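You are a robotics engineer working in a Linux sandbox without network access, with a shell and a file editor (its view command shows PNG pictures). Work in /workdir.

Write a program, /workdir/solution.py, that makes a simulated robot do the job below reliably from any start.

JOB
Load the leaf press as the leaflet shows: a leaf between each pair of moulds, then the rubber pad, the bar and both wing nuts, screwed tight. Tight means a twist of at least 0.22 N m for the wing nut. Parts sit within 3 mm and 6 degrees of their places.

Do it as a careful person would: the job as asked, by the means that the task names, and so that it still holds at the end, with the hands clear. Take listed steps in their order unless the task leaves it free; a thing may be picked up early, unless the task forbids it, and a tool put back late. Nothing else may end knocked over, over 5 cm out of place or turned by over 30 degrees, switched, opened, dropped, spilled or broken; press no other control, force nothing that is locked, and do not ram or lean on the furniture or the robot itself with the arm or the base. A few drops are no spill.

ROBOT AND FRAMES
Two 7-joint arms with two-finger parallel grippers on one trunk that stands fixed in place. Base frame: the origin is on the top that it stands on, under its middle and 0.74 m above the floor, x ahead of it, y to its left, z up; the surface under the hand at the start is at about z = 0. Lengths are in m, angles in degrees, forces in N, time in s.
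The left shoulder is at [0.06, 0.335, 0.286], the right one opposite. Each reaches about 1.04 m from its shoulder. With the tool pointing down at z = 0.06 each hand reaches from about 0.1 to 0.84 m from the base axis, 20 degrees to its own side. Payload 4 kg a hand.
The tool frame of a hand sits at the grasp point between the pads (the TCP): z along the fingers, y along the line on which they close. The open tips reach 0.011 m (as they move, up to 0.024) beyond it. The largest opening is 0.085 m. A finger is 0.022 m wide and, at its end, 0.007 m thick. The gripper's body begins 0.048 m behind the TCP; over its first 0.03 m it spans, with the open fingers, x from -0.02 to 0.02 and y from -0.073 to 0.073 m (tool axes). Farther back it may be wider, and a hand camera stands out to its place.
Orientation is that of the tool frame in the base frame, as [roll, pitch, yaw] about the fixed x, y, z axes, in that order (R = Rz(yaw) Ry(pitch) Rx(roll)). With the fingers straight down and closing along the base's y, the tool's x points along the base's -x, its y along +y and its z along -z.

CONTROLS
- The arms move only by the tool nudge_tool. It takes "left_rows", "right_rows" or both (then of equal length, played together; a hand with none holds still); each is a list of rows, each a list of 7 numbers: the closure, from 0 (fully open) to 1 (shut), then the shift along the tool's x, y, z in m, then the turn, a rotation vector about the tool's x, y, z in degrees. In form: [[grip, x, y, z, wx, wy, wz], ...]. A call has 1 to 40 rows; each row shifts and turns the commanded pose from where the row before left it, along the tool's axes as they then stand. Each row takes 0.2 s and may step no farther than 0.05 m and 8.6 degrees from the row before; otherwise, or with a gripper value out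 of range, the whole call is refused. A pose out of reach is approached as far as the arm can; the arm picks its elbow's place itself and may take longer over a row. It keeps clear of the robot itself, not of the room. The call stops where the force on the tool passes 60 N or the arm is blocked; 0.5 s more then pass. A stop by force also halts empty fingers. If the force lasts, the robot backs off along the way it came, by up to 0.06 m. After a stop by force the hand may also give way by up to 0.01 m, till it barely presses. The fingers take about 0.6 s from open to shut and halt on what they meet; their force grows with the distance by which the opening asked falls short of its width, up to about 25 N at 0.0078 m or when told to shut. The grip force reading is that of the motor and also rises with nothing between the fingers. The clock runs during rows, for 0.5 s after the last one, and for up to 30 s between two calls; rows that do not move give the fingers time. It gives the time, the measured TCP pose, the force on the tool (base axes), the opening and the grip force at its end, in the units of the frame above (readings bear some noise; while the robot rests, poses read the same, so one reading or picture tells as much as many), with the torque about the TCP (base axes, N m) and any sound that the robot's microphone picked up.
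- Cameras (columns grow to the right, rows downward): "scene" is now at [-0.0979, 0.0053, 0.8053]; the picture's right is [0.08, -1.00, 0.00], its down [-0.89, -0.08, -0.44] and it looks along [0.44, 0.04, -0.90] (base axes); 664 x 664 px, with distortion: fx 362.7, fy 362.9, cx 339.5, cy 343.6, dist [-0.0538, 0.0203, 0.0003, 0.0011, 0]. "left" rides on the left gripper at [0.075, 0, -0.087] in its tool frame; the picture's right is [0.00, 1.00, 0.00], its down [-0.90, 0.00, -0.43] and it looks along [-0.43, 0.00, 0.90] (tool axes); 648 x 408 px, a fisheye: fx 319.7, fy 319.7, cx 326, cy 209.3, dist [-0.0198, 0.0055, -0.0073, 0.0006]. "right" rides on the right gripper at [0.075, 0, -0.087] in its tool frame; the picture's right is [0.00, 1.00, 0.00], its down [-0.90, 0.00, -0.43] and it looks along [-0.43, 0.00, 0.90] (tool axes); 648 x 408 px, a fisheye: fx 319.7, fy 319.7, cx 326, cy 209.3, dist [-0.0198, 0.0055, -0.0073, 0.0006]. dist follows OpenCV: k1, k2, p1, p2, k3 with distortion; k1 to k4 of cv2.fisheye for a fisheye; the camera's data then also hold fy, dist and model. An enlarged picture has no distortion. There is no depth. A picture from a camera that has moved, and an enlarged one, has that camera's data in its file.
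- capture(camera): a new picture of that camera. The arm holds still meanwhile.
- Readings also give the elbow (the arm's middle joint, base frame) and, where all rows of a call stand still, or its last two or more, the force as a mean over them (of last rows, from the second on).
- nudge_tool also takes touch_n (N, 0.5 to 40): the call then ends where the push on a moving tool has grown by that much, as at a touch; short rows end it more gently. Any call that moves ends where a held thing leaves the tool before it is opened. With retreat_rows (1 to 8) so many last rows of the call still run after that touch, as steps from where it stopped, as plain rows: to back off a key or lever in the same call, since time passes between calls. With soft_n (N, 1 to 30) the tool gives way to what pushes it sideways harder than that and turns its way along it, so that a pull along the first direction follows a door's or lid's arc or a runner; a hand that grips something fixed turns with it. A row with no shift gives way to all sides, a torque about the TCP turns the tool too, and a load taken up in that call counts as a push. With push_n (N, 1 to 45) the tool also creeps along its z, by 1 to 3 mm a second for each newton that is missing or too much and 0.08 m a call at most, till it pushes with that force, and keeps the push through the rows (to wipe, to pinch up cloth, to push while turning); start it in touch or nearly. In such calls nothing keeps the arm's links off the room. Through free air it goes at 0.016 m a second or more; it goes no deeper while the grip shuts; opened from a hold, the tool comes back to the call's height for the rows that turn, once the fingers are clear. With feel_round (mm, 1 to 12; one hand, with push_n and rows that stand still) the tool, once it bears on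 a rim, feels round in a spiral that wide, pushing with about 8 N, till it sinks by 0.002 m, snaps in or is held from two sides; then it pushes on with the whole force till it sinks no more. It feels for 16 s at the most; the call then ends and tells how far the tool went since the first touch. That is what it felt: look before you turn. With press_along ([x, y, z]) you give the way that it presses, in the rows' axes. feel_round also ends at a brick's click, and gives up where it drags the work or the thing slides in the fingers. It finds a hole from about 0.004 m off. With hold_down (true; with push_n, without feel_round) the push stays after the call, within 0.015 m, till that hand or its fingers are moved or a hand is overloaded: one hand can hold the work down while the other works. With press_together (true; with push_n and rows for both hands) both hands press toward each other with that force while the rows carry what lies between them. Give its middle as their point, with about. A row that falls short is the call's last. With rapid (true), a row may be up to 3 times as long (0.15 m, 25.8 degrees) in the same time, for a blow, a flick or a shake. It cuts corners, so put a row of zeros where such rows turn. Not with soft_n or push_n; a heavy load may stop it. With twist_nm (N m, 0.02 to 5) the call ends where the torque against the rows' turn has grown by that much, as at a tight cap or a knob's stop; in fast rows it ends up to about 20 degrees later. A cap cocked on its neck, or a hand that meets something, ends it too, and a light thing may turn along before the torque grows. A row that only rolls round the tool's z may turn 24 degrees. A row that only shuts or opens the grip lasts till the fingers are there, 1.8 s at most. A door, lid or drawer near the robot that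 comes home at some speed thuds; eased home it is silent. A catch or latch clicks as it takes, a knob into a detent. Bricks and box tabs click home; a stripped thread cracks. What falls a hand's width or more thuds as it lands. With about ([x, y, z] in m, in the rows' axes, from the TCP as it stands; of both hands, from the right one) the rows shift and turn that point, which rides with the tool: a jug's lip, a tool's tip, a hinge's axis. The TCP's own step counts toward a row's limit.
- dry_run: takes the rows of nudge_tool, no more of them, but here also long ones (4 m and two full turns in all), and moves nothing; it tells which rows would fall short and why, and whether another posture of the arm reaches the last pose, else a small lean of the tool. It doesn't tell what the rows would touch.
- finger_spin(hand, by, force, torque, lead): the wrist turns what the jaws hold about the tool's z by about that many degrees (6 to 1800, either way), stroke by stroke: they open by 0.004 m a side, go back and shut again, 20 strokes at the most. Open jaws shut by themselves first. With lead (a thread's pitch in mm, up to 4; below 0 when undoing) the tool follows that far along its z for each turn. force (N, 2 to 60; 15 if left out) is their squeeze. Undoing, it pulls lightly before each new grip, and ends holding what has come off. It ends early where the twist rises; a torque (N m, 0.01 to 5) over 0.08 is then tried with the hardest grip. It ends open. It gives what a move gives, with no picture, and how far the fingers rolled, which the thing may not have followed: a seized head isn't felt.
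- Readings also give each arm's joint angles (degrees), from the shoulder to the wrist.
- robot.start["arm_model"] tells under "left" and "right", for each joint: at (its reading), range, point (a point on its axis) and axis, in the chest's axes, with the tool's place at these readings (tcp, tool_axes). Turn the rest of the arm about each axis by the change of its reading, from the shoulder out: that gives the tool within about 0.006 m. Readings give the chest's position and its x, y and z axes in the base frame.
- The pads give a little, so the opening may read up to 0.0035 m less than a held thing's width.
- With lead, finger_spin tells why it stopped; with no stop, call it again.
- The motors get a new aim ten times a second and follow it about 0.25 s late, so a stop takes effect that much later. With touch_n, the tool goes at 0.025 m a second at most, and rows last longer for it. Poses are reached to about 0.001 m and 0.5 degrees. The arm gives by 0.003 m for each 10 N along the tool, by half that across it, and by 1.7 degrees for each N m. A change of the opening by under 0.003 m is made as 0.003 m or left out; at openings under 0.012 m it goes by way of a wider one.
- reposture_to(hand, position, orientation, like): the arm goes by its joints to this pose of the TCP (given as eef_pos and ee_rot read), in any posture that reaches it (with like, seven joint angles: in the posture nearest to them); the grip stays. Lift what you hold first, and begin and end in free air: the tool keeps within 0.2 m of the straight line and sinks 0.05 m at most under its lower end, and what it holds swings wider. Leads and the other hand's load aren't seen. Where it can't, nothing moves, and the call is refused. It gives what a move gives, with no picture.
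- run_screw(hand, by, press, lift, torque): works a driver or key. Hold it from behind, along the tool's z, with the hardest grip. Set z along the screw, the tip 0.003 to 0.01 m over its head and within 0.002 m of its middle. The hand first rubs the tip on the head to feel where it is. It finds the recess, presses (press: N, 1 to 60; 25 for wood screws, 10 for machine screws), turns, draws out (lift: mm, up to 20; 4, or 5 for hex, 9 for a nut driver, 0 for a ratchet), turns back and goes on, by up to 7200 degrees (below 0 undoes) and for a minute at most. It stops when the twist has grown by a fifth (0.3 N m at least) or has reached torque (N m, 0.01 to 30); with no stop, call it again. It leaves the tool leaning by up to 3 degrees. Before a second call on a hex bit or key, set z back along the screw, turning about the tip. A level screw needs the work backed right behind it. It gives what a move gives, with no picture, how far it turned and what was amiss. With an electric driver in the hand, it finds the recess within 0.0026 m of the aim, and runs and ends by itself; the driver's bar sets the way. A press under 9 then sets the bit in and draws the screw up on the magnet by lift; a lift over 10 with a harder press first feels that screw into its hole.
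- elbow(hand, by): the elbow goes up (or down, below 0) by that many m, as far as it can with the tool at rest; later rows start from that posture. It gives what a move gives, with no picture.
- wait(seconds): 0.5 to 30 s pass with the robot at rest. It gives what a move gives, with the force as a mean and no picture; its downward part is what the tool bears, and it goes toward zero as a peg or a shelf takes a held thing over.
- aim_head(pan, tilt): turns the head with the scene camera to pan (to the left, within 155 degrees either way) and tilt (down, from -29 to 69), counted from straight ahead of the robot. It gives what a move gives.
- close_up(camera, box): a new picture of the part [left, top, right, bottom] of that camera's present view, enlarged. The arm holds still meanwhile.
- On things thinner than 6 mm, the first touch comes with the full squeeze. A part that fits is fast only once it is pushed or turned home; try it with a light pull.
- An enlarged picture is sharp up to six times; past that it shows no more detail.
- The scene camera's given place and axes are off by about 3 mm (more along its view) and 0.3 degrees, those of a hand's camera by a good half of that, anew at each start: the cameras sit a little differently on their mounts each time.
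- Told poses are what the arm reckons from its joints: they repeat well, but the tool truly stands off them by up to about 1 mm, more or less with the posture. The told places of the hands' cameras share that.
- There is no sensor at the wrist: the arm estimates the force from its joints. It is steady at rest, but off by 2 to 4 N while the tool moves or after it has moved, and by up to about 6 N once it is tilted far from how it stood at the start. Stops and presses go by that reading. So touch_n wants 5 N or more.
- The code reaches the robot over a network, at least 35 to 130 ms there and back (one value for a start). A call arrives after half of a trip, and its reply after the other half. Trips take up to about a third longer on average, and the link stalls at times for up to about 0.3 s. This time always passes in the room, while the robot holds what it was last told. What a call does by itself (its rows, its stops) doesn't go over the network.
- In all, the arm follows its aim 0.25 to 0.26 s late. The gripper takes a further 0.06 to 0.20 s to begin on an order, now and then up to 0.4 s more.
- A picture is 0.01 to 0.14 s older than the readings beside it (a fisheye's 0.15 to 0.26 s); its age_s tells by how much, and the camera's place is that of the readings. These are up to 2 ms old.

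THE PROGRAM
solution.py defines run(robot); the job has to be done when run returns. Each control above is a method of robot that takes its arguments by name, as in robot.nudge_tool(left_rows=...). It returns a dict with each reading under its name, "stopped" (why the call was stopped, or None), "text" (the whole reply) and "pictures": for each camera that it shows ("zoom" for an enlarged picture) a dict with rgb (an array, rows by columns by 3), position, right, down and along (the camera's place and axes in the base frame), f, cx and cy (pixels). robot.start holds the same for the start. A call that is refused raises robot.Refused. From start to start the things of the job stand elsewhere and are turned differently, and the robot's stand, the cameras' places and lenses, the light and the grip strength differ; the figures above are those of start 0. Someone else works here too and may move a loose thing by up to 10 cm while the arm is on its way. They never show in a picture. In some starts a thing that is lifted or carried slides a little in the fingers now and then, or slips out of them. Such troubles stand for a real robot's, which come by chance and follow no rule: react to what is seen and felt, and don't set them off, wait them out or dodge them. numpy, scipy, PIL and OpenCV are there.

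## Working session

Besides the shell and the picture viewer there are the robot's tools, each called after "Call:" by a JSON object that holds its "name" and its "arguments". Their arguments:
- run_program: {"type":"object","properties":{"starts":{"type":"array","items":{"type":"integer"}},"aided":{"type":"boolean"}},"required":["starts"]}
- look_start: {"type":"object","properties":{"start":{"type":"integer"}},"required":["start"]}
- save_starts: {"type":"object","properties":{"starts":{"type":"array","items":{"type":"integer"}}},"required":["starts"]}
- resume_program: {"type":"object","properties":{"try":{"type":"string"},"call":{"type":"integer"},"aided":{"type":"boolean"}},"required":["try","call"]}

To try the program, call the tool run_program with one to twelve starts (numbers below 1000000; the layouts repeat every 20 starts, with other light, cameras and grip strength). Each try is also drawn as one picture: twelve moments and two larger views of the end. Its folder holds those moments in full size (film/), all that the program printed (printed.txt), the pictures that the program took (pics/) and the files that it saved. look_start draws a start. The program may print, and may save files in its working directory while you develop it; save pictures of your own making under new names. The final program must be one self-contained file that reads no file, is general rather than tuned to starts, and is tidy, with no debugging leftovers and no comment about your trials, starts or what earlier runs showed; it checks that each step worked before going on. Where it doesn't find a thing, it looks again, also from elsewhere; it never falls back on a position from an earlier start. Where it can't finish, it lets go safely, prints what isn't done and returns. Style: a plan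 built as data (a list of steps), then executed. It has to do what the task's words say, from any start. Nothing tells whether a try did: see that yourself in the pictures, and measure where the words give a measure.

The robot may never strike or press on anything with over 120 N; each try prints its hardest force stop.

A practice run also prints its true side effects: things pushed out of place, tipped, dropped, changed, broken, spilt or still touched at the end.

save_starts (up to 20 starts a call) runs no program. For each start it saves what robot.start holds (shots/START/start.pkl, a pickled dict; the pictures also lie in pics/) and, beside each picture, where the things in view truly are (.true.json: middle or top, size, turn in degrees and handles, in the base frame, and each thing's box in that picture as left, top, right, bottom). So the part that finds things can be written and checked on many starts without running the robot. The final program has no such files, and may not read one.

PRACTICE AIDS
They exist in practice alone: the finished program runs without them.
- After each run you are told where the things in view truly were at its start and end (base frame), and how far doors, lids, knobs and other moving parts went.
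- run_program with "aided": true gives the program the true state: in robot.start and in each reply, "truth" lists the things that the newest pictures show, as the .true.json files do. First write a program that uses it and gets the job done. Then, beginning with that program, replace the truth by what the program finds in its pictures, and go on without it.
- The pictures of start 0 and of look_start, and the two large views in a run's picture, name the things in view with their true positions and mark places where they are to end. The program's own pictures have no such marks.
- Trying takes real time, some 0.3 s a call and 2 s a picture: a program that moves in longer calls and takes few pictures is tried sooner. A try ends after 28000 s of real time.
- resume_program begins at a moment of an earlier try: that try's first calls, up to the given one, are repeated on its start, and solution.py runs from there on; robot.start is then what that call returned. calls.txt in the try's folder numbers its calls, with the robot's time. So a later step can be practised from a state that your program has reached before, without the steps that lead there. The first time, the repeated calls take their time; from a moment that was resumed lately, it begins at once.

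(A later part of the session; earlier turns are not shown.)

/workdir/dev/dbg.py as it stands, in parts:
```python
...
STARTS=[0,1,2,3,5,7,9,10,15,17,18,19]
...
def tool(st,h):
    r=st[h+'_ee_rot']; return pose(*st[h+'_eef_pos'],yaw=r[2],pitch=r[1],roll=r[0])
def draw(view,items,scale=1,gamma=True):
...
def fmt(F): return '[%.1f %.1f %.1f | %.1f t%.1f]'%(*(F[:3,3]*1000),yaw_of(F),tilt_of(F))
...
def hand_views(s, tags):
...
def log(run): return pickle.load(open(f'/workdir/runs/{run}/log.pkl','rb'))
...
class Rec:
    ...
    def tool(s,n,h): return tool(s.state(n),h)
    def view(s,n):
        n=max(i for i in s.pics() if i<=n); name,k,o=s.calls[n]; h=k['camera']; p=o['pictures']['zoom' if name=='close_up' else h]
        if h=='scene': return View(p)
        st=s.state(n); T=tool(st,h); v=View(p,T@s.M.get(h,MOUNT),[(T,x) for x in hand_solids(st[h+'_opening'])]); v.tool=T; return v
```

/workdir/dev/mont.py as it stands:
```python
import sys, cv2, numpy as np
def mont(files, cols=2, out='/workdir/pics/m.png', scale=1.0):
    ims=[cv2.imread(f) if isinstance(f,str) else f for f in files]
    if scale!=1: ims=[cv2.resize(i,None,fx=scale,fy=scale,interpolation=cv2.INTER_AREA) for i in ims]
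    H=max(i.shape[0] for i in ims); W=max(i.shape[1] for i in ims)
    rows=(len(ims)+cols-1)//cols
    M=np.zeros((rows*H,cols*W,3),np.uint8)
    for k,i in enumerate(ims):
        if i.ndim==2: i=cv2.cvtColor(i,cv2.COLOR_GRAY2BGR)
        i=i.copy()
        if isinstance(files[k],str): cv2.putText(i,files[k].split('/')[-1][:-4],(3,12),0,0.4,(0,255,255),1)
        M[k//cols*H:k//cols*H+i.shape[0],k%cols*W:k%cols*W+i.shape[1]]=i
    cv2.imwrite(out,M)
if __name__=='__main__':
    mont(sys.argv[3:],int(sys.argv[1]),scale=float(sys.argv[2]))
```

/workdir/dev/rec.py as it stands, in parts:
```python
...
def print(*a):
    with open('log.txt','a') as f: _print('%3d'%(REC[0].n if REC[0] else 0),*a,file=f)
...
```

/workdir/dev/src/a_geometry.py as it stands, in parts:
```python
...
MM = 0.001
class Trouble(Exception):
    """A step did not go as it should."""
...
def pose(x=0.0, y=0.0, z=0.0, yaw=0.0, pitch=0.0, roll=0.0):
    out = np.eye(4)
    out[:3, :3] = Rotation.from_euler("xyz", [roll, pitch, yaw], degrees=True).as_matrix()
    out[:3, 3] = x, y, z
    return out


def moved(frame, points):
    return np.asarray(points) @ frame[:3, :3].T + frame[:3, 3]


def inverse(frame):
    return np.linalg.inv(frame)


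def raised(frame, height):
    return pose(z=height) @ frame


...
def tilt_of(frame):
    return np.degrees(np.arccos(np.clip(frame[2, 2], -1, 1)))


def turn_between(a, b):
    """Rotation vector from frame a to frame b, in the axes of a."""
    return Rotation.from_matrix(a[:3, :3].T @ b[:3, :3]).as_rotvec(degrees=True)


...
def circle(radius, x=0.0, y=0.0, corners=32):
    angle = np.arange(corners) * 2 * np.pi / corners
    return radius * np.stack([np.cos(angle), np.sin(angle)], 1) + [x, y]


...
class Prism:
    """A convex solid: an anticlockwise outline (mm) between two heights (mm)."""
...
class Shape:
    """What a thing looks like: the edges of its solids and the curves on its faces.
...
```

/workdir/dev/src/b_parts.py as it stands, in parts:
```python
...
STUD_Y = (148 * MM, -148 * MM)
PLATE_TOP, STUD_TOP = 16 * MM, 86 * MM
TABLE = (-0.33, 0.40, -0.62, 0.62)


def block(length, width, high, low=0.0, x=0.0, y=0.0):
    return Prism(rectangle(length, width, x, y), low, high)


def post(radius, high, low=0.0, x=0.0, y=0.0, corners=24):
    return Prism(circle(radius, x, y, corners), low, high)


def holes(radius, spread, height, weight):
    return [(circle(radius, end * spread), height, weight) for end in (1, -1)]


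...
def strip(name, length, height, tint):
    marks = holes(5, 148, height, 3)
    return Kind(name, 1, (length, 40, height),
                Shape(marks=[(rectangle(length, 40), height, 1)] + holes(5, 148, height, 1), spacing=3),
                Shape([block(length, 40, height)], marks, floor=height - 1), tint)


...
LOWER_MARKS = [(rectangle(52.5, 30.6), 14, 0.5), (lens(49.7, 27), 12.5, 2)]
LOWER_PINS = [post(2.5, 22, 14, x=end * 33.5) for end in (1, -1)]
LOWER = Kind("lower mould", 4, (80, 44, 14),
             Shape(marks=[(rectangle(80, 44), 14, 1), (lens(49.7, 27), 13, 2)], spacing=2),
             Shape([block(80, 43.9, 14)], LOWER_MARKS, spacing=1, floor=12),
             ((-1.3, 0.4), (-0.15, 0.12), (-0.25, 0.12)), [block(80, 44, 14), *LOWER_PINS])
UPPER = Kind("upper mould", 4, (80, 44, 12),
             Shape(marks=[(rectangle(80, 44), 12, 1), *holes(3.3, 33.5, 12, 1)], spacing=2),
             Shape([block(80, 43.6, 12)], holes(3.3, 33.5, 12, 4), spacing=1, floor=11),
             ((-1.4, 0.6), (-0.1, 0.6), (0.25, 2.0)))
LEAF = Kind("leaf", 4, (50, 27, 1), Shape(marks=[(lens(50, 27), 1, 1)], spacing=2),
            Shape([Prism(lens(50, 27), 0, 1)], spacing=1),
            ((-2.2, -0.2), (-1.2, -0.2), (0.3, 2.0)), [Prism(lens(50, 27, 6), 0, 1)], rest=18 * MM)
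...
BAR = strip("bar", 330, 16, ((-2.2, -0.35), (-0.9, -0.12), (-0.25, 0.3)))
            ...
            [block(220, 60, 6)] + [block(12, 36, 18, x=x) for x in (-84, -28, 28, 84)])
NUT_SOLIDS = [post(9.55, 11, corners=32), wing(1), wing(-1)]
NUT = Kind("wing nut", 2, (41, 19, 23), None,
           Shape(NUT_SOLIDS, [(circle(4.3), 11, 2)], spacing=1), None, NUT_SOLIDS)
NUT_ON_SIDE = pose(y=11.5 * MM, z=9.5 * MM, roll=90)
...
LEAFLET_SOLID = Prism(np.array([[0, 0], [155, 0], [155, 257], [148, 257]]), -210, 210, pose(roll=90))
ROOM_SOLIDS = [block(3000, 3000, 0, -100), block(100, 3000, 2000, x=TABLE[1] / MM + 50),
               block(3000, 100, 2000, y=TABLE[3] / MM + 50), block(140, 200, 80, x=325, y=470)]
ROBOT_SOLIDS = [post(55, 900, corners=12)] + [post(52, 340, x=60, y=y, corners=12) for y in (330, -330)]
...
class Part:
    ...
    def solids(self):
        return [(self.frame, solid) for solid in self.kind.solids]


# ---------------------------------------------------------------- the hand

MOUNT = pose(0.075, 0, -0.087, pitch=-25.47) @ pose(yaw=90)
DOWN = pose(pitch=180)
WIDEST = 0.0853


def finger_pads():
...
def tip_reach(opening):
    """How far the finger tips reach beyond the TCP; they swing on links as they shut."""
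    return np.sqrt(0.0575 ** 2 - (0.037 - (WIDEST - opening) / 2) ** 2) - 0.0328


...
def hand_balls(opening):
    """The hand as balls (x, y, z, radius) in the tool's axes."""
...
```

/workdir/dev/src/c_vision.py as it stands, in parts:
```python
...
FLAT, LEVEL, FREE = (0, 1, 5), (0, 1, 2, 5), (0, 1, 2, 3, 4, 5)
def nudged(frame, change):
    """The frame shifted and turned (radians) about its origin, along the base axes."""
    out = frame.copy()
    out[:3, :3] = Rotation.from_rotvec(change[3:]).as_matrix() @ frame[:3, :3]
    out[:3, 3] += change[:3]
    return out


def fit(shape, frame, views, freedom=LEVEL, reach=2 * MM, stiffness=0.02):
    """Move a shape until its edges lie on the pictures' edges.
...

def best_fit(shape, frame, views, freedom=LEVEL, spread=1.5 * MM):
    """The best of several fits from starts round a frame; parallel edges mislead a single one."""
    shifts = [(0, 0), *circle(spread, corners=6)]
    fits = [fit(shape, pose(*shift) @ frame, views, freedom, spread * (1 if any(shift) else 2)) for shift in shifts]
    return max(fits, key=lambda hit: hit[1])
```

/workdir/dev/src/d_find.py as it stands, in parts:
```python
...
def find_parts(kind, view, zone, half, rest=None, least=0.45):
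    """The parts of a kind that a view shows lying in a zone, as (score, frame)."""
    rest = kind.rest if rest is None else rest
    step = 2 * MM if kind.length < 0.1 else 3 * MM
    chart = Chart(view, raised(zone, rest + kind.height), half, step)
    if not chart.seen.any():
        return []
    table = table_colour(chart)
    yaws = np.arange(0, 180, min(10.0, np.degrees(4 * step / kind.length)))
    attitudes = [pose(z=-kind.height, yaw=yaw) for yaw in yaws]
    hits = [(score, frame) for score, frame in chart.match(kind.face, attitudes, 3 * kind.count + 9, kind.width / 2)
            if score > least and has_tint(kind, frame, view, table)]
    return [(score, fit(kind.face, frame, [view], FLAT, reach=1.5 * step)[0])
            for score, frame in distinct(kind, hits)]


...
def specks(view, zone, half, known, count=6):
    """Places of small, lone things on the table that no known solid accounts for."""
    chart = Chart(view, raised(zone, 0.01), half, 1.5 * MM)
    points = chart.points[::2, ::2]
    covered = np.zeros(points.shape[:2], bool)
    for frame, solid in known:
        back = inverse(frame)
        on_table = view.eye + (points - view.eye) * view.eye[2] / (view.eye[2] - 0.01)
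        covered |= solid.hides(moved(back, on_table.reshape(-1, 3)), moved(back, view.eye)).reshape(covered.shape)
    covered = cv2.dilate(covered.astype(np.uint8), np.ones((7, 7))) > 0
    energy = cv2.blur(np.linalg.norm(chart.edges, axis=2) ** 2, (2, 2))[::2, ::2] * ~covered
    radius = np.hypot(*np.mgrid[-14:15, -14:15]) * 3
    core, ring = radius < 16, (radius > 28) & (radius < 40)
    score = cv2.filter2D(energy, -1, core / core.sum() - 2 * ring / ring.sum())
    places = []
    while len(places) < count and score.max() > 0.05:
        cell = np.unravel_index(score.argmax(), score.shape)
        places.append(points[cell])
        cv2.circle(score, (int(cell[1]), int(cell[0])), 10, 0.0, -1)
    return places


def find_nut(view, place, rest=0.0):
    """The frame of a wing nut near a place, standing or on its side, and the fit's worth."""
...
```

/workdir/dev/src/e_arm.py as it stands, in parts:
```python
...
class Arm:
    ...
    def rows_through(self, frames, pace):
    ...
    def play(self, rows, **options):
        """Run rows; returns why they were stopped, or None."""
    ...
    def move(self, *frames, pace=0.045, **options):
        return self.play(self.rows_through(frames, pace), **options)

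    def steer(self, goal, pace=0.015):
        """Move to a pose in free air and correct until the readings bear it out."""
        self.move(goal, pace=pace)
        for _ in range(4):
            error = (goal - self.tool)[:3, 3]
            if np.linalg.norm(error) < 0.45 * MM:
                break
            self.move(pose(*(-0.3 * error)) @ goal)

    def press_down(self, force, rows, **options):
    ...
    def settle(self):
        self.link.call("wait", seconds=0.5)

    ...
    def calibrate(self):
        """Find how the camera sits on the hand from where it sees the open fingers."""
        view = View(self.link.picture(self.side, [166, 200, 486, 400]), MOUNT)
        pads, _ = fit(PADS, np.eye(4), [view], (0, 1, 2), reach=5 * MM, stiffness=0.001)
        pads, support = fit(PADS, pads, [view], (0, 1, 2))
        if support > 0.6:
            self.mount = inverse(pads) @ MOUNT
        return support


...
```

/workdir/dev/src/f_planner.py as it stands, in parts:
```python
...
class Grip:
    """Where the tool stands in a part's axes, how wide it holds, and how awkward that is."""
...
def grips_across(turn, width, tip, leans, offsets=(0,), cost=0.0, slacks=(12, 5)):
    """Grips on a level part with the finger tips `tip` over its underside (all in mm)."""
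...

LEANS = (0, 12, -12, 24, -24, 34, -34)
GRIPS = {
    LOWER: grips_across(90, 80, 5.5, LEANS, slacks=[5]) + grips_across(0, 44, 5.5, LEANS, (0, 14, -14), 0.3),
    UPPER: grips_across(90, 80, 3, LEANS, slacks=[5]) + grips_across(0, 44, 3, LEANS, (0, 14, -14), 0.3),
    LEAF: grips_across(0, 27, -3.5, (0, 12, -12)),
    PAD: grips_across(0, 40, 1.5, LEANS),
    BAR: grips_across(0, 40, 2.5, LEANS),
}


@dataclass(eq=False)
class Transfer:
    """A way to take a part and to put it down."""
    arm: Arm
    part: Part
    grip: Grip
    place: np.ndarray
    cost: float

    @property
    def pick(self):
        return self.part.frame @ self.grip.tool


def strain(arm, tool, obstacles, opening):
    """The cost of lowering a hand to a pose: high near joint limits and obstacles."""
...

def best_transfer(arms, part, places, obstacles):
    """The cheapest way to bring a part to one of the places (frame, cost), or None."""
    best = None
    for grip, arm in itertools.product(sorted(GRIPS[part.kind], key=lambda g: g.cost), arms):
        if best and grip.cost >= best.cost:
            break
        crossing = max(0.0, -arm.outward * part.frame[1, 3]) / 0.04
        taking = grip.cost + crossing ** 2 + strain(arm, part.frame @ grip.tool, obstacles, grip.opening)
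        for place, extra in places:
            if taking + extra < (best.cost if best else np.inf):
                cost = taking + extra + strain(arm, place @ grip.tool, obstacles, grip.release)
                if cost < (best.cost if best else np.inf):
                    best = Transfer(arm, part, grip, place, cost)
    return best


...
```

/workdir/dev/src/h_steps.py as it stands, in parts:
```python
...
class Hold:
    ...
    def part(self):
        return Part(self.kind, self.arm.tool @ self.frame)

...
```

View /workdir/pics/m.png

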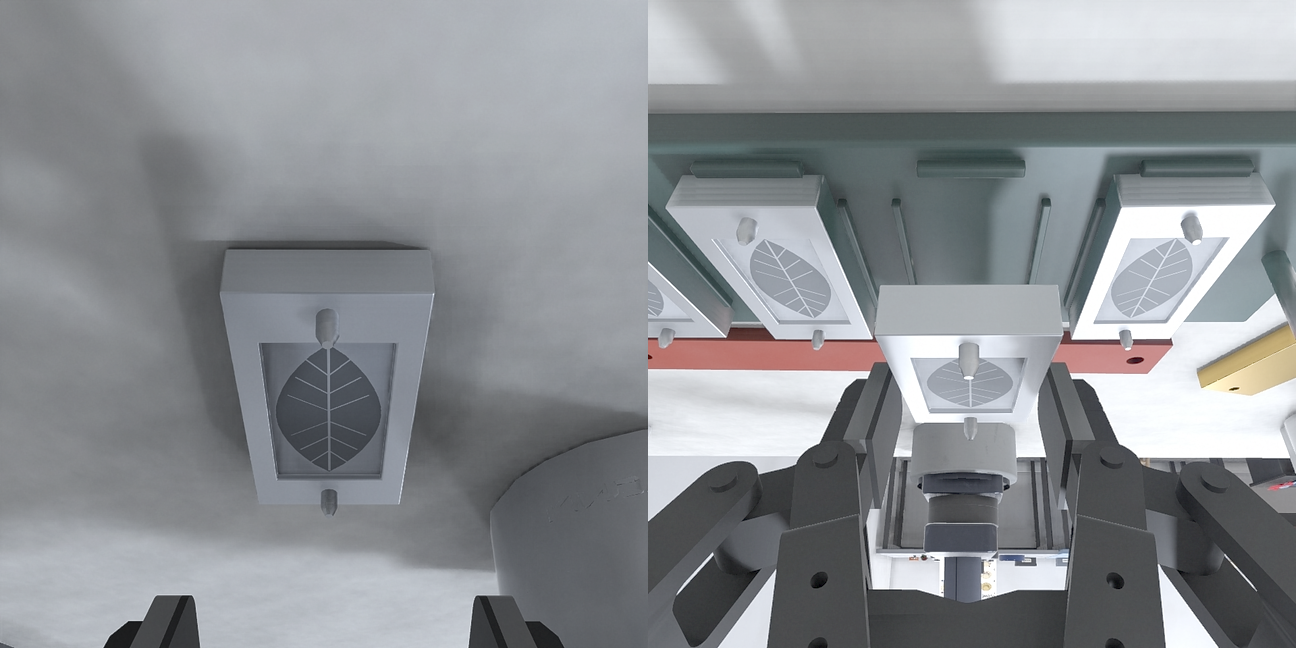

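```bash
cd /workdir && cat > /tmp/a.py <<'E'
exec(open('/workdir/dev/dbg.py').read())
import re
HELD={LOWER:Shape([block(80,43.9,14),*LOWER_PINS],LOWER_MARKS,spacing=1),UPPER:Shape([block(80,43.6,12)],holes(3.3,33.5,12,4),spacing=1)}
ims=[]
for run in ('009_start8','009_start10','008_start8','008_start10'):
    R=Rec(run); kind=None
    for line in open(f'/workdir/runs/{run}/log.txt'):
        w=line.split()
        if len(w)>1 and w[1]=='seat_lower_mould': kind=LOWER
        if len(w)>1 and w[1]=='lay_leaf': kind=LEAF
        if len(w)>1 and w[1]=='cap_with_upper_mould': kind=UPPER
        if len(w)>1 and w[1]=='pad': kind=None
        if len(w)>2 and w[2]=='grip': width=float(w[3]); lean=float(w[5])
        if kind in HELD and 'in hand' in line:
            v=R.view(int(w[0])); 
            G=[g for g in GRIPS[kind] if abs(g.width-width*MM)<1e-4 and tilt_of(v.tool@inverse(g.tool))<3 and g.slack<0.008]
            c=[(fit(kind.shape,v.tool@inverse(g.tool),[v],FREE,2.5*MM),g) for g in G]
            c2=[(fit(HELD[kind],v.tool@inverse(g.tool),[v],FREE,2.5*MM),g) for g in G]
            (F2,s2),g=max(c2,key=lambda x:x[0][1]); N=v.tool@inverse(g.tool); F,s=fit(kind.shape,N,[v],FREE,2.5*MM)
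            print(run,w[0],kind.name[:3],width,lean,fmt(inverse(N)@F),'%.2f'%s,fmt(inverse(N)@F2),'%.2f'%s2)
            if s<0.8: ims.append(draw(v,[(HELD[kind],F2)],2)[450:1000,350:950])
mont(ims,2)
E
python3 /tmp/a.py
```

```text
009_start8 37 low 80.0 12.0 [-0.0 0.1 0.0 | 0.3 t0.1] 0.95 [-0.0 0.4 -0.2 | 0.5 t0.3] 0.90
009_start8 62 low 44.0 12.0 [-0.4 -0.1 0.7 | 0.2 t0.5] 0.90 [-0.5 -0.1 0.7 | 0.2 t0.5] 0.88
009_start8 103 low 80.0 12.0 [-0.0 0.4 -0.2 | -0.1 t0.2] 0.97 [-0.0 0.6 -0.3 | -0.0 t0.3] 0.93
009_start8 128 low 44.0 34.0 [0.4 -0.0 -1.6 | 0.2 t3.1] 0.89 [0.2 -0.0 -1.6 | 0.2 t3.1] 0.88
009_start10 35 low 80.0 0.0 [0.0 0.0 -0.1 | -0.2 t0.6] 0.94 [0.0 0.1 -0.1 | -0.1 t0.7] 0.89
009_start10 53 low 80.0 0.0 [-0.1 -0.3 -0.5 | 0.1 t0.4] 0.95 [-0.1 -0.4 -0.5 | 0.2 t0.5] 0.91
009_start10 75 low 44.0 24.0 [0.3 -0.2 0.4 | -0.0 t0.4] 0.92 [0.3 -0.2 0.4 | -0.1 t0.4] 0.89
009_start10 93 low 44.0 34.0 [0.2 -0.3 0.1 | -0.1 t0.6] 0.91 [0.2 -0.3 0.1 | -0.1 t0.6] 0.89
009_start10 216 upp 80.0 0.0 [-0.0 0.2 1.1 | -0.0 t0.5] 0.95 [-0.0 0.2 1.2 | -0.1 t0.5] 0.95
009_start10 238 upp 80.0 12.0 [-0.0 0.2 0.5 | 0.1 t0.8] 0.87 [0.1 -0.1 0.7 | 0.0 t0.9] 0.89
009_start10 260 upp 44.0 12.0 [0.5 0.1 1.2 | -0.3 t0.5] 0.84 [0.6 0.1 1.3 | -0.3 t0.5] 0.87
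009_start10 284 upp 44.0 24.0 [-0.4 -0.0 0.3 | 0.1 t0.4] 0.97 [-0.5 -0.0 0.4 | 0.1 t0.4] 0.97
008_start8 29 low 80.0 12.0 [-0.0 1.4 0.3 | 0.1 t0.2] 0.95 [-0.0 1.7 0.1 | 0.1 t0.3] 0.91
008_start8 51 low 44.0 12.0 [0.2 -0.1 0.8 | 0.2 t0.6] 0.96 [-0.2 -0.2 0.6 | 0.2 t0.8] 0.92
008_start8 72 low 44.0 24.0 [-0.5 -0.1 0.9 | 0.3 t0.5] 0.95 [-0.6 -0.1 0.9 | 0.4 t0.6] 0.91
008_start8 93 low 44.0 34.0 [0.2 -0.1 0.3 | 0.1 t0.4] 0.90 [0.4 -0.1 0.3 | 0.1 t0.4] 0.88
008_start10 29 low 80.0 0.0 [-0.1 -0.6 -0.5 | 0.1 t0.1] 0.94 [-0.1 -0.7 -0.5 | 0.2 t0.2] 0.89
008_start10 50 low 80.0 0.0 [-0.1 -0.6 -0.7 | 0.1 t0.8] 0.95 [-0.1 -0.7 -0.8 | 0.2 t0.8] 0.91
008_start10 71 low 44.0 24.0 [0.8 -0.2 -0.3 | 0.3 t0.4] 0.92 [0.9 -0.2 -0.3 | 0.3 t0.5] 0.89
008_start10 93 low 44.0 34.0 [0.4 -0.3 -0.0 | 0.3 t0.8] 0.91 [0.5 -0.3 -0.0 | 0.2 t0.7] 0.88
008_start10 202 upp 80.0 0.0 [-0.0 -0.6 0.2 | 0.0 t0.3] 0.95 [-0.0 -0.5 0.2 | 0.0 t0.4] 0.95
008_start10 223 upp 80.0 12.0 [-0.1 0.7 0.5 | -0.2 t0.9] 0.92 [-0.1 0.9 0.6 | -0.1 t1.0] 0.93
008_start10 245 upp 44.0 12.0 [-0.6 -0.0 1.3 | -0.0 t0.5] 0.85 [-0.6 -0.0 1.3 | -0.0 t0.5] 0.88
008_start10 267 upp 44.0 24.0 [0.9 -0.1 0.8 | -0.0 t0.3] 0.96 [0.7 -0.1 0.9 | -0.1 t0.3] 0.96Traceback (most recent call last):
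  File "/tmp/a.py", line 22, in <module>
    mont(ims,2)
    ~~~~^^^^^^^
  File "/workdir/dev/mont.py", line 5, in mont
    H=max(i.shape[0] for i in ims); W=max(i.shape[1] for i in ims)
ValueError: max() iterable argument is empty
```

View /workdir/pics/m.png

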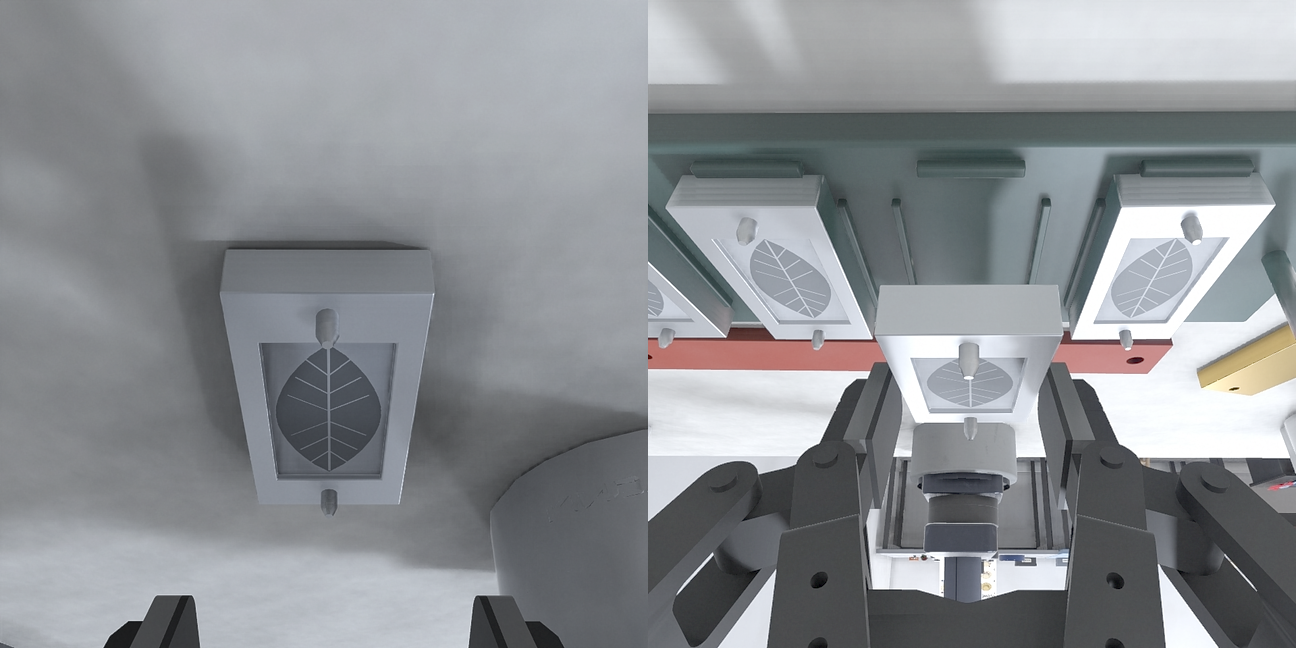

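```bash
cd /workdir && cat > /tmp/n3.py <<'E'
exec(open('/workdir/dev/dbg.py').read())
items=[]
for s in STARTS:
    vs,tr=hand_views(s,['nut'])
    for (v,T,l),t in zip(vs,[t for t in tr if t['name']=='wing nut']):
        if t['tilt']<45: items.append((v,find_nut(v,np.array(t['centre'])+0.005)[0]))
R=Rec('012_start10'); R.M=Rec('009_start10').M
v=R.view(3); F=fit(NUT.shape,pose(0.541,-0.303,0,2),[v],FLAT)[0]; items.append((v,F))
H=inverse(R.tool(7,'right'))@F
for n in (11,21): v=R.view(n); items.append((v,fit(NUT.shape,v.tool@H,[v],FLAT)[0]))
def make(r=9.55,h=11,hole=4.3,sx=1,sz=1,t=1.75,hw=2):
    o=np.array([[7.1, 2.4], [18.5, 9.1], [19.1, 10.5], [20.6, 19.5], [20.1, 21.5],[17.8, 23], [13.2, 23], [11.7, 21.8], [7.1, 10.8]])*[sx,sz]
    return Shape([post(r,h,corners=32)]+[Prism(o,-t,t,pose(yaw=y,roll=90)) for y in (0,180)],[(circle(hole),h,hw)],spacing=1)
for kw in ({},dict(sx=1.01),dict(h=11.3),dict(sz=1.02),dict(r=9.65),dict(r=9.65,sx=1.01,hole=4.35)):
    S=make(**kw); o=[fit(S,F,[v],FREE,2.5*MM) for v,F in items]
    print(kw,np.array([(G[2,3]-F[2,3])/MM for (G,_),(v,F) in zip(o,items)]).round(1),'%.2f'%np.mean([s for _,s in o]), 'tilt',np.max([tilt_of(G) for G,_ in o]).round(1))
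E
python3 /tmp/n3.py
```

```text
{} [ 0.8  0.5  0.6  1.3  0.2  1.   0.5  1.   0.8  1.   0.8 -0.3  0.8  1.5  1.3] 0.86 tilt 4.4
{'sx': 1.01} [ 0.7  0.4  0.7  1.5  0.1  0.3  0.6  0.7  0.5  0.8  0.6 -0.4  0.7  1.5  1.3] 0.86 tilt 5.0
{'h': 11.3} [ 0.   0.2  0.2  0.9 -0.   0.8  0.2  0.7  0.5  0.6  0.5 -0.6  0.3  0.9  0.8] 0.86 tilt 4.6
{'sz': 1.02} [ 0.3  0.4  0.6  1.2  0.2  0.7  0.4  1.   0.7  1.1  0.8 -0.4  0.8  1.5  1.3] 0.86 tilt 4.4
{'r': 9.65} [-0.5 -1.1 -0.8 -0.2 -1.  -0.  -1.3 -0.7 -0.6 -0.5 -0.9 -1.8 -0.5  0.8  0.7] 0.86 tilt 4.8
{'r': 9.65, 'sx': 1.01, 'hole': 4.35} [-0.8 -1.2 -1.2 -0.4 -1.5 -0.7 -1.2 -0.8 -0.9 -0.8 -0.9 -2.1 -0.7  0.6  0.5] 0.86 tilt 4.5
```

```bash
cd /workdir && python3 - <<'E'
def sub(p,a,b,n=1):
    s=open(p).read(); assert s.count(a)>=1,(p,a); open(p,'w').write(s.replace(a,b))
B='dev/src/b_parts.py'
sub(B,"post(9.55, 11, corners=32)","post(9.6, 11.2, corners=32)")
sub(B,"[(circle(4.3), 11, 2)]","[(circle(4.3), 11.2, 2)]")
sub(B,"marks = holes(5, 148, height, 3)","marks = holes(5, 148, height, 6)")
sub(B,"""ROOM_SOLIDS = [block(3000, 3000, 0, -100), block(100, 3000, 2000, x=TABLE[1] / MM + 50),
               block(3000, 100, 2000, y=TABLE[3] / MM + 50), block(140, 200, 80, x=325, y=470)]""",
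"""TABLE_TOP = block(3000, 3000, 0, -100)
ROOM_SOLIDS = [block(100, 3000, 2000, x=450), block(3000, 100, 2000, y=670), block(140, 200, 80, x=325, y=470)]""")
sub(B,"""PLATE_TOP, STUD_TOP = 16 * MM, 86 * MM
TABLE = (-0.33, 0.40, -0.62, 0.62)
""","""PLATE_TOP, POCKET_FLOOR, PAD_SEAT, BAR_SEAT, NUT_SEAT = np.array([16, 28.5, 42, 51, 66.5]) * MM
THREAD_START, STUD_TOP, THREAD_PITCH = np.array([74.3, 86, 1.25]) * MM
""")
sub(B,"""        return [(self.frame, solid) for solid in self.kind.solids]
""","""        return [(self.frame, solid) for solid in self.kind.solids]

    @property
    def middle(self):
        return moved(self.frame, [0, 0, self.kind.height / 2])

    @property
    def fallen(self):
        return tilt_of(self.frame) > 45
""")
C='dev/src/c_vision.py'
s=open(C).read(); i=s.index("def best_fit"); s=s[:i].rstrip()+'''


def best_fit(shape, starts, views, freedom=LEVEL, reach=2 * MM):
    """The best of the fits from several starts; parallel edges mislead a single one.

    The starts are tried a few at a time, until the pictures bear one out well.
    """
    best = (starts[0], 0.0)
    for first in range(0, len(starts), 7):
        fits = [fit(shape, start, views, freedom, reach) for start in starts[first:first + 7]]
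        best = max([best, *fits], key=lambda hit: hit[1])
        if best[1] > 0.78:
            break
    return best


def around(frame, *spreads):
    """A frame and rings of frames round it."""
    return [frame] + [pose(*shift) @ frame for spread in spreads for shift in circle(spread, corners=6)]
'''
open(C,'w').write(s)
D='dev/src/d_find.py'
sub(D,"""            if score > least and has_tint""","""            if score > least and has_tint""")
sub(D,"""        places.append(points[cell])
""","""        places.append((float(score[cell]), points[cell]))
""")
sub(D,'"""Places of small, lone things on the table that no known solid accounts for."""','"""Small, lone things on the table that no known solid accounts for, as (score, place)."""')
Ee='dev/src/e_arm.py'
sub(Ee,'''    def steer(self, goal, pace=0.015):
        """Move to a pose in free air and correct until the readings bear it out."""
        self.move(goal, pace=pace)
        for _ in range(4):
            error = (goal - self.tool)[:3, 3]
            if np.linalg.norm(error) < 0.45 * MM:
                break
            self.move(pose(*(-0.3 * error)) @ goal)
''','''    def steer(self, goal, span=0.0):
        """Move to a pose in free air and correct until the readings bear it out.

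        Something held that reaches `span` from the tool has its ends brought right, too.
        """
        aim = goal
        for _ in range(6):
            if self.move(aim, pace=0.015):
                raise Trouble(f"the {self.side} hand was stopped")
            shift, turn = (goal - self.tool)[:3, 3], np.radians(goal[:3, :3] @ turn_between(self.tool, goal))
            if np.hypot(np.linalg.norm(shift), 0.7 * span * turn[2]) < 0.5 * MM:
                break
            aim = nudged(goal, -0.3 * np.r_[shift, turn])

    def rise(self, height):
        """Go straight up, slowly at first."""
        start = self.tool
        rows = self.rows_through([raised(start, min(height, 0.02))], 0.007)
        self.play(rows + self.rows_through([raised(start, max(height - 0.02, 0))], 0.03))
        self.settle()

    def roll(self, angle, pace=24.0, advance=0.0):
        """Rows that turn the tool about its own axis."""
        count = int(abs(angle) / pace + 0.999)
        return [[self.closure, 0, 0, advance / count, 0, 0, angle / count] for _ in range(count)]
''')
sub(Ee,'''            self.mount = inverse(pads) @ MOUNT
        return support
''','''            self.mount = inverse(pads) @ MOUNT
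        return support > 0.6
''')
F='dev/src/f_planner.py'
sub(F,'''    BAR: grips_across(0, 40, 2.5, LEANS),
}
''','''    BAR: grips_across(0, 40, 2.5, LEANS),
    NUT: grips_across(HUB_TURN, HUB_WIDTH / MM, 1.5, (0, 12, -12, 24, -24), slacks=[14]),
}


def wing_grips(nut):
    """Grips on the wing tips of a nut that lies on its side, with the fingers level."""
    rock = np.degrees(np.arcsin(nut.frame[2, 0]))
    grips = []
    for lean, flip in itertools.product((0, 25, 35, 45, 55, 65), (0, 180)):
        sine, cosine = np.sin(np.radians(lean)), np.cos(np.radians(lean))
        corner = pose(y=-19 * MM + 11.5 * MM, z=6.2 * MM) if lean else pose(y=-6 * MM, z=1.3 * MM)
        tips = corner @ pose(yaw=90) @ DOWN @ pose(pitch=-lean) @ pose(x=-6.1 * MM * bool(lean), z=4.9 * MM * bool(lean))
        tool = inverse(NUT_ON_SIDE @ pose(yaw=rock)) @ tips @ pose(z=-tip_reach(NUT.length), yaw=flip)
        grips.append(Grip(tool, NUT.length - MM, 14 * MM, abs(lean - 45) / 30))
    return grips
''')
sub(F,'''LEANS = (0, 12, -12, 24, -24, 34, -34)
''','''LEANS = (0, 12, -12, 24, -24, 34, -34)
HUB_WIDTH, HUB_TURN = 17.7 * MM, -22.5
''')
sub(F,'''    for grip, arm in itertools.product(sorted(GRIPS[part.kind], key=lambda g: g.cost), arms):
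''','''    grips = wing_grips(part) if part.kind is NUT and part.fallen else GRIPS[part.kind]
    for grip, arm in itertools.product(sorted(grips, key=lambda g: g.cost), arms):
''')
sub(F,'''        crossing = max(0.0, -arm.outward * part.frame[1, 3]) / 0.04
        taking = grip.cost + crossing ** 2 + strain(arm, part.frame @ grip.tool, obstacles, grip.opening)
''','''        taking = grip.cost + crossing(arm, part.middle) + strain(arm, part.frame @ grip.tool, obstacles, grip.opening)
''')
sub(F,'''def best_transfer(''','''def crossing(arm, point):
    """The cost of reaching over to the other arm's side."""
    return (max(0.0, -arm.outward * point[1]) / 0.04) ** 2


def best_transfer(''')
s=open(F).read()
a=s.index("    for lean, flip in itertools.product((0, 25"); b=s.index("        tool = inverse(NUT_ON_SIDE")
s=s[:a]+'''    for lean, flip in itertools.product((0, 25, 35, 45, 55, 65), (0, 180)):
        lowest = pose(y=-7.5 * MM, z=6.2 * MM, yaw=90) @ DOWN @ pose(pitch=-lean)
        tips = lowest @ pose(x=6.1 * MM * np.sign(lean), z=4.9 * MM)
'''+s[b:]
open(F,'w').write(s)
E
cat > /tmp/g.py <<'E'
exec(open('/workdir/dev/dbg.py').read())
for rock in (0,20):
  nut=Part(NUT,NUT_ON_SIDE@pose(yaw=rock))
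  print('wing tips',moved(nut.frame,np.array([[20.6,0,19.5],[-20.6,0,19.5]])*MM)/MM, 'axis',nut.frame[:3,2])
  for g in wing_grips(nut)[::2]:
    T=nut.frame@g.tool
    c=moved(inverse(g.tool),np.array([[20.6,0,19.5],[-20.6,0,19.5]])*MM)/MM; c[:,2]=tip_reach(0.041)/MM-c[:,2]
    B=hand_balls(0.041); 
    print(T[:3,2],'contacts (across, y, behind tip)',c.round(1).tolist(),'lowest %.1f'%((moved(T,B[:,:3])[:,2]-B[:,3]).min()/MM),'upright lowest %.1f'%((moved(g.tool,B[:,:3])[:,2]-B[:,3]).min()/MM))
E
python3 /tmp/g.py
```

```text
wing tips [[ 20.6  -8.    9.5]
 [-20.6  -8.    9.5]] axis [ 0. -1.  0.]
[ 0.  0. -1.] contacts (across, y, behind tip) [[0.5, -20.6, 8.2], [0.5, 20.6, 8.2]] lowest 1.3 upright lowest -27.0
[ 0.    0.42 -0.91] contacts (across, y, behind tip) [[-7.0, -20.6, 8.1], [-7.0, 20.6, 8.1]] lowest -4.6 upright lowest 14.2
[ 0.    0.57 -0.82] contacts (across, y, behind tip) [[-7.6, -20.6, 7.9], [-7.6, 20.6, 7.9]] lowest -6.5 upright lowest 13.8
[ 0.    0.71 -0.71] contacts (across, y, behind tip) [[-8.1, -20.6, 7.6], [-8.1, 20.6, 7.6]] lowest -7.9 upright lowest 13.5
[ 0.    0.82 -0.57] contacts (across, y, behind tip) [[-8.5, -20.6, 7.2], [-8.5, 20.6, 7.2]] lowest -19.1 upright lowest 13.3
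[ 0.    0.91 -0.42] contacts (across, y, behind tip) [[-8.9, -20.6, 6.7], [-8.9, 20.6, 6.7]] lowest -44.2 upright lowest 13.3
wing tips [[ 19.36  -8.    16.55]
 [-19.36  -8.     2.45]] axis [ 0. -1.  0.]
[-0.  0. -1.] contacts (across, y, behind tip) [[0.5, -19.4, 15.2], [0.5, 19.4, 1.2]] lowest 1.3 upright lowest -27.0
[ 0.    0.42 -0.91] contacts (across, y, behind tip) [[-10.0, -19.4, 14.5], [-4.1, 19.4, 1.7]] lowest -4.6 upright lowest 14.2
[ 0.    0.57 -0.82] contacts (across, y, behind tip) [[-11.6, -19.4, 13.7], [-3.5, 19.4, 2.1]] lowest -6.5 upright lowest 13.8
[ 0.    0.71 -0.71] contacts (across, y, behind tip) [[-13.1, -19.4, 12.6], [-3.1, 19.4, 2.6]] lowest -7.9 upright lowest 13.5
[ 0.    0.82 -0.57] contacts (across, y, behind tip) [[-14.3, -19.4, 11.2], [-2.7, 19.4, 3.2]] lowest -19.1 upright lowest 13.3
[ 0.    0.91 -0.42] contacts (across, y, behind tip) [[-15.3, -19.4, 9.7], [-2.5, 19.4, 3.8]] lowest -44.2 upright lowest 13.3
```

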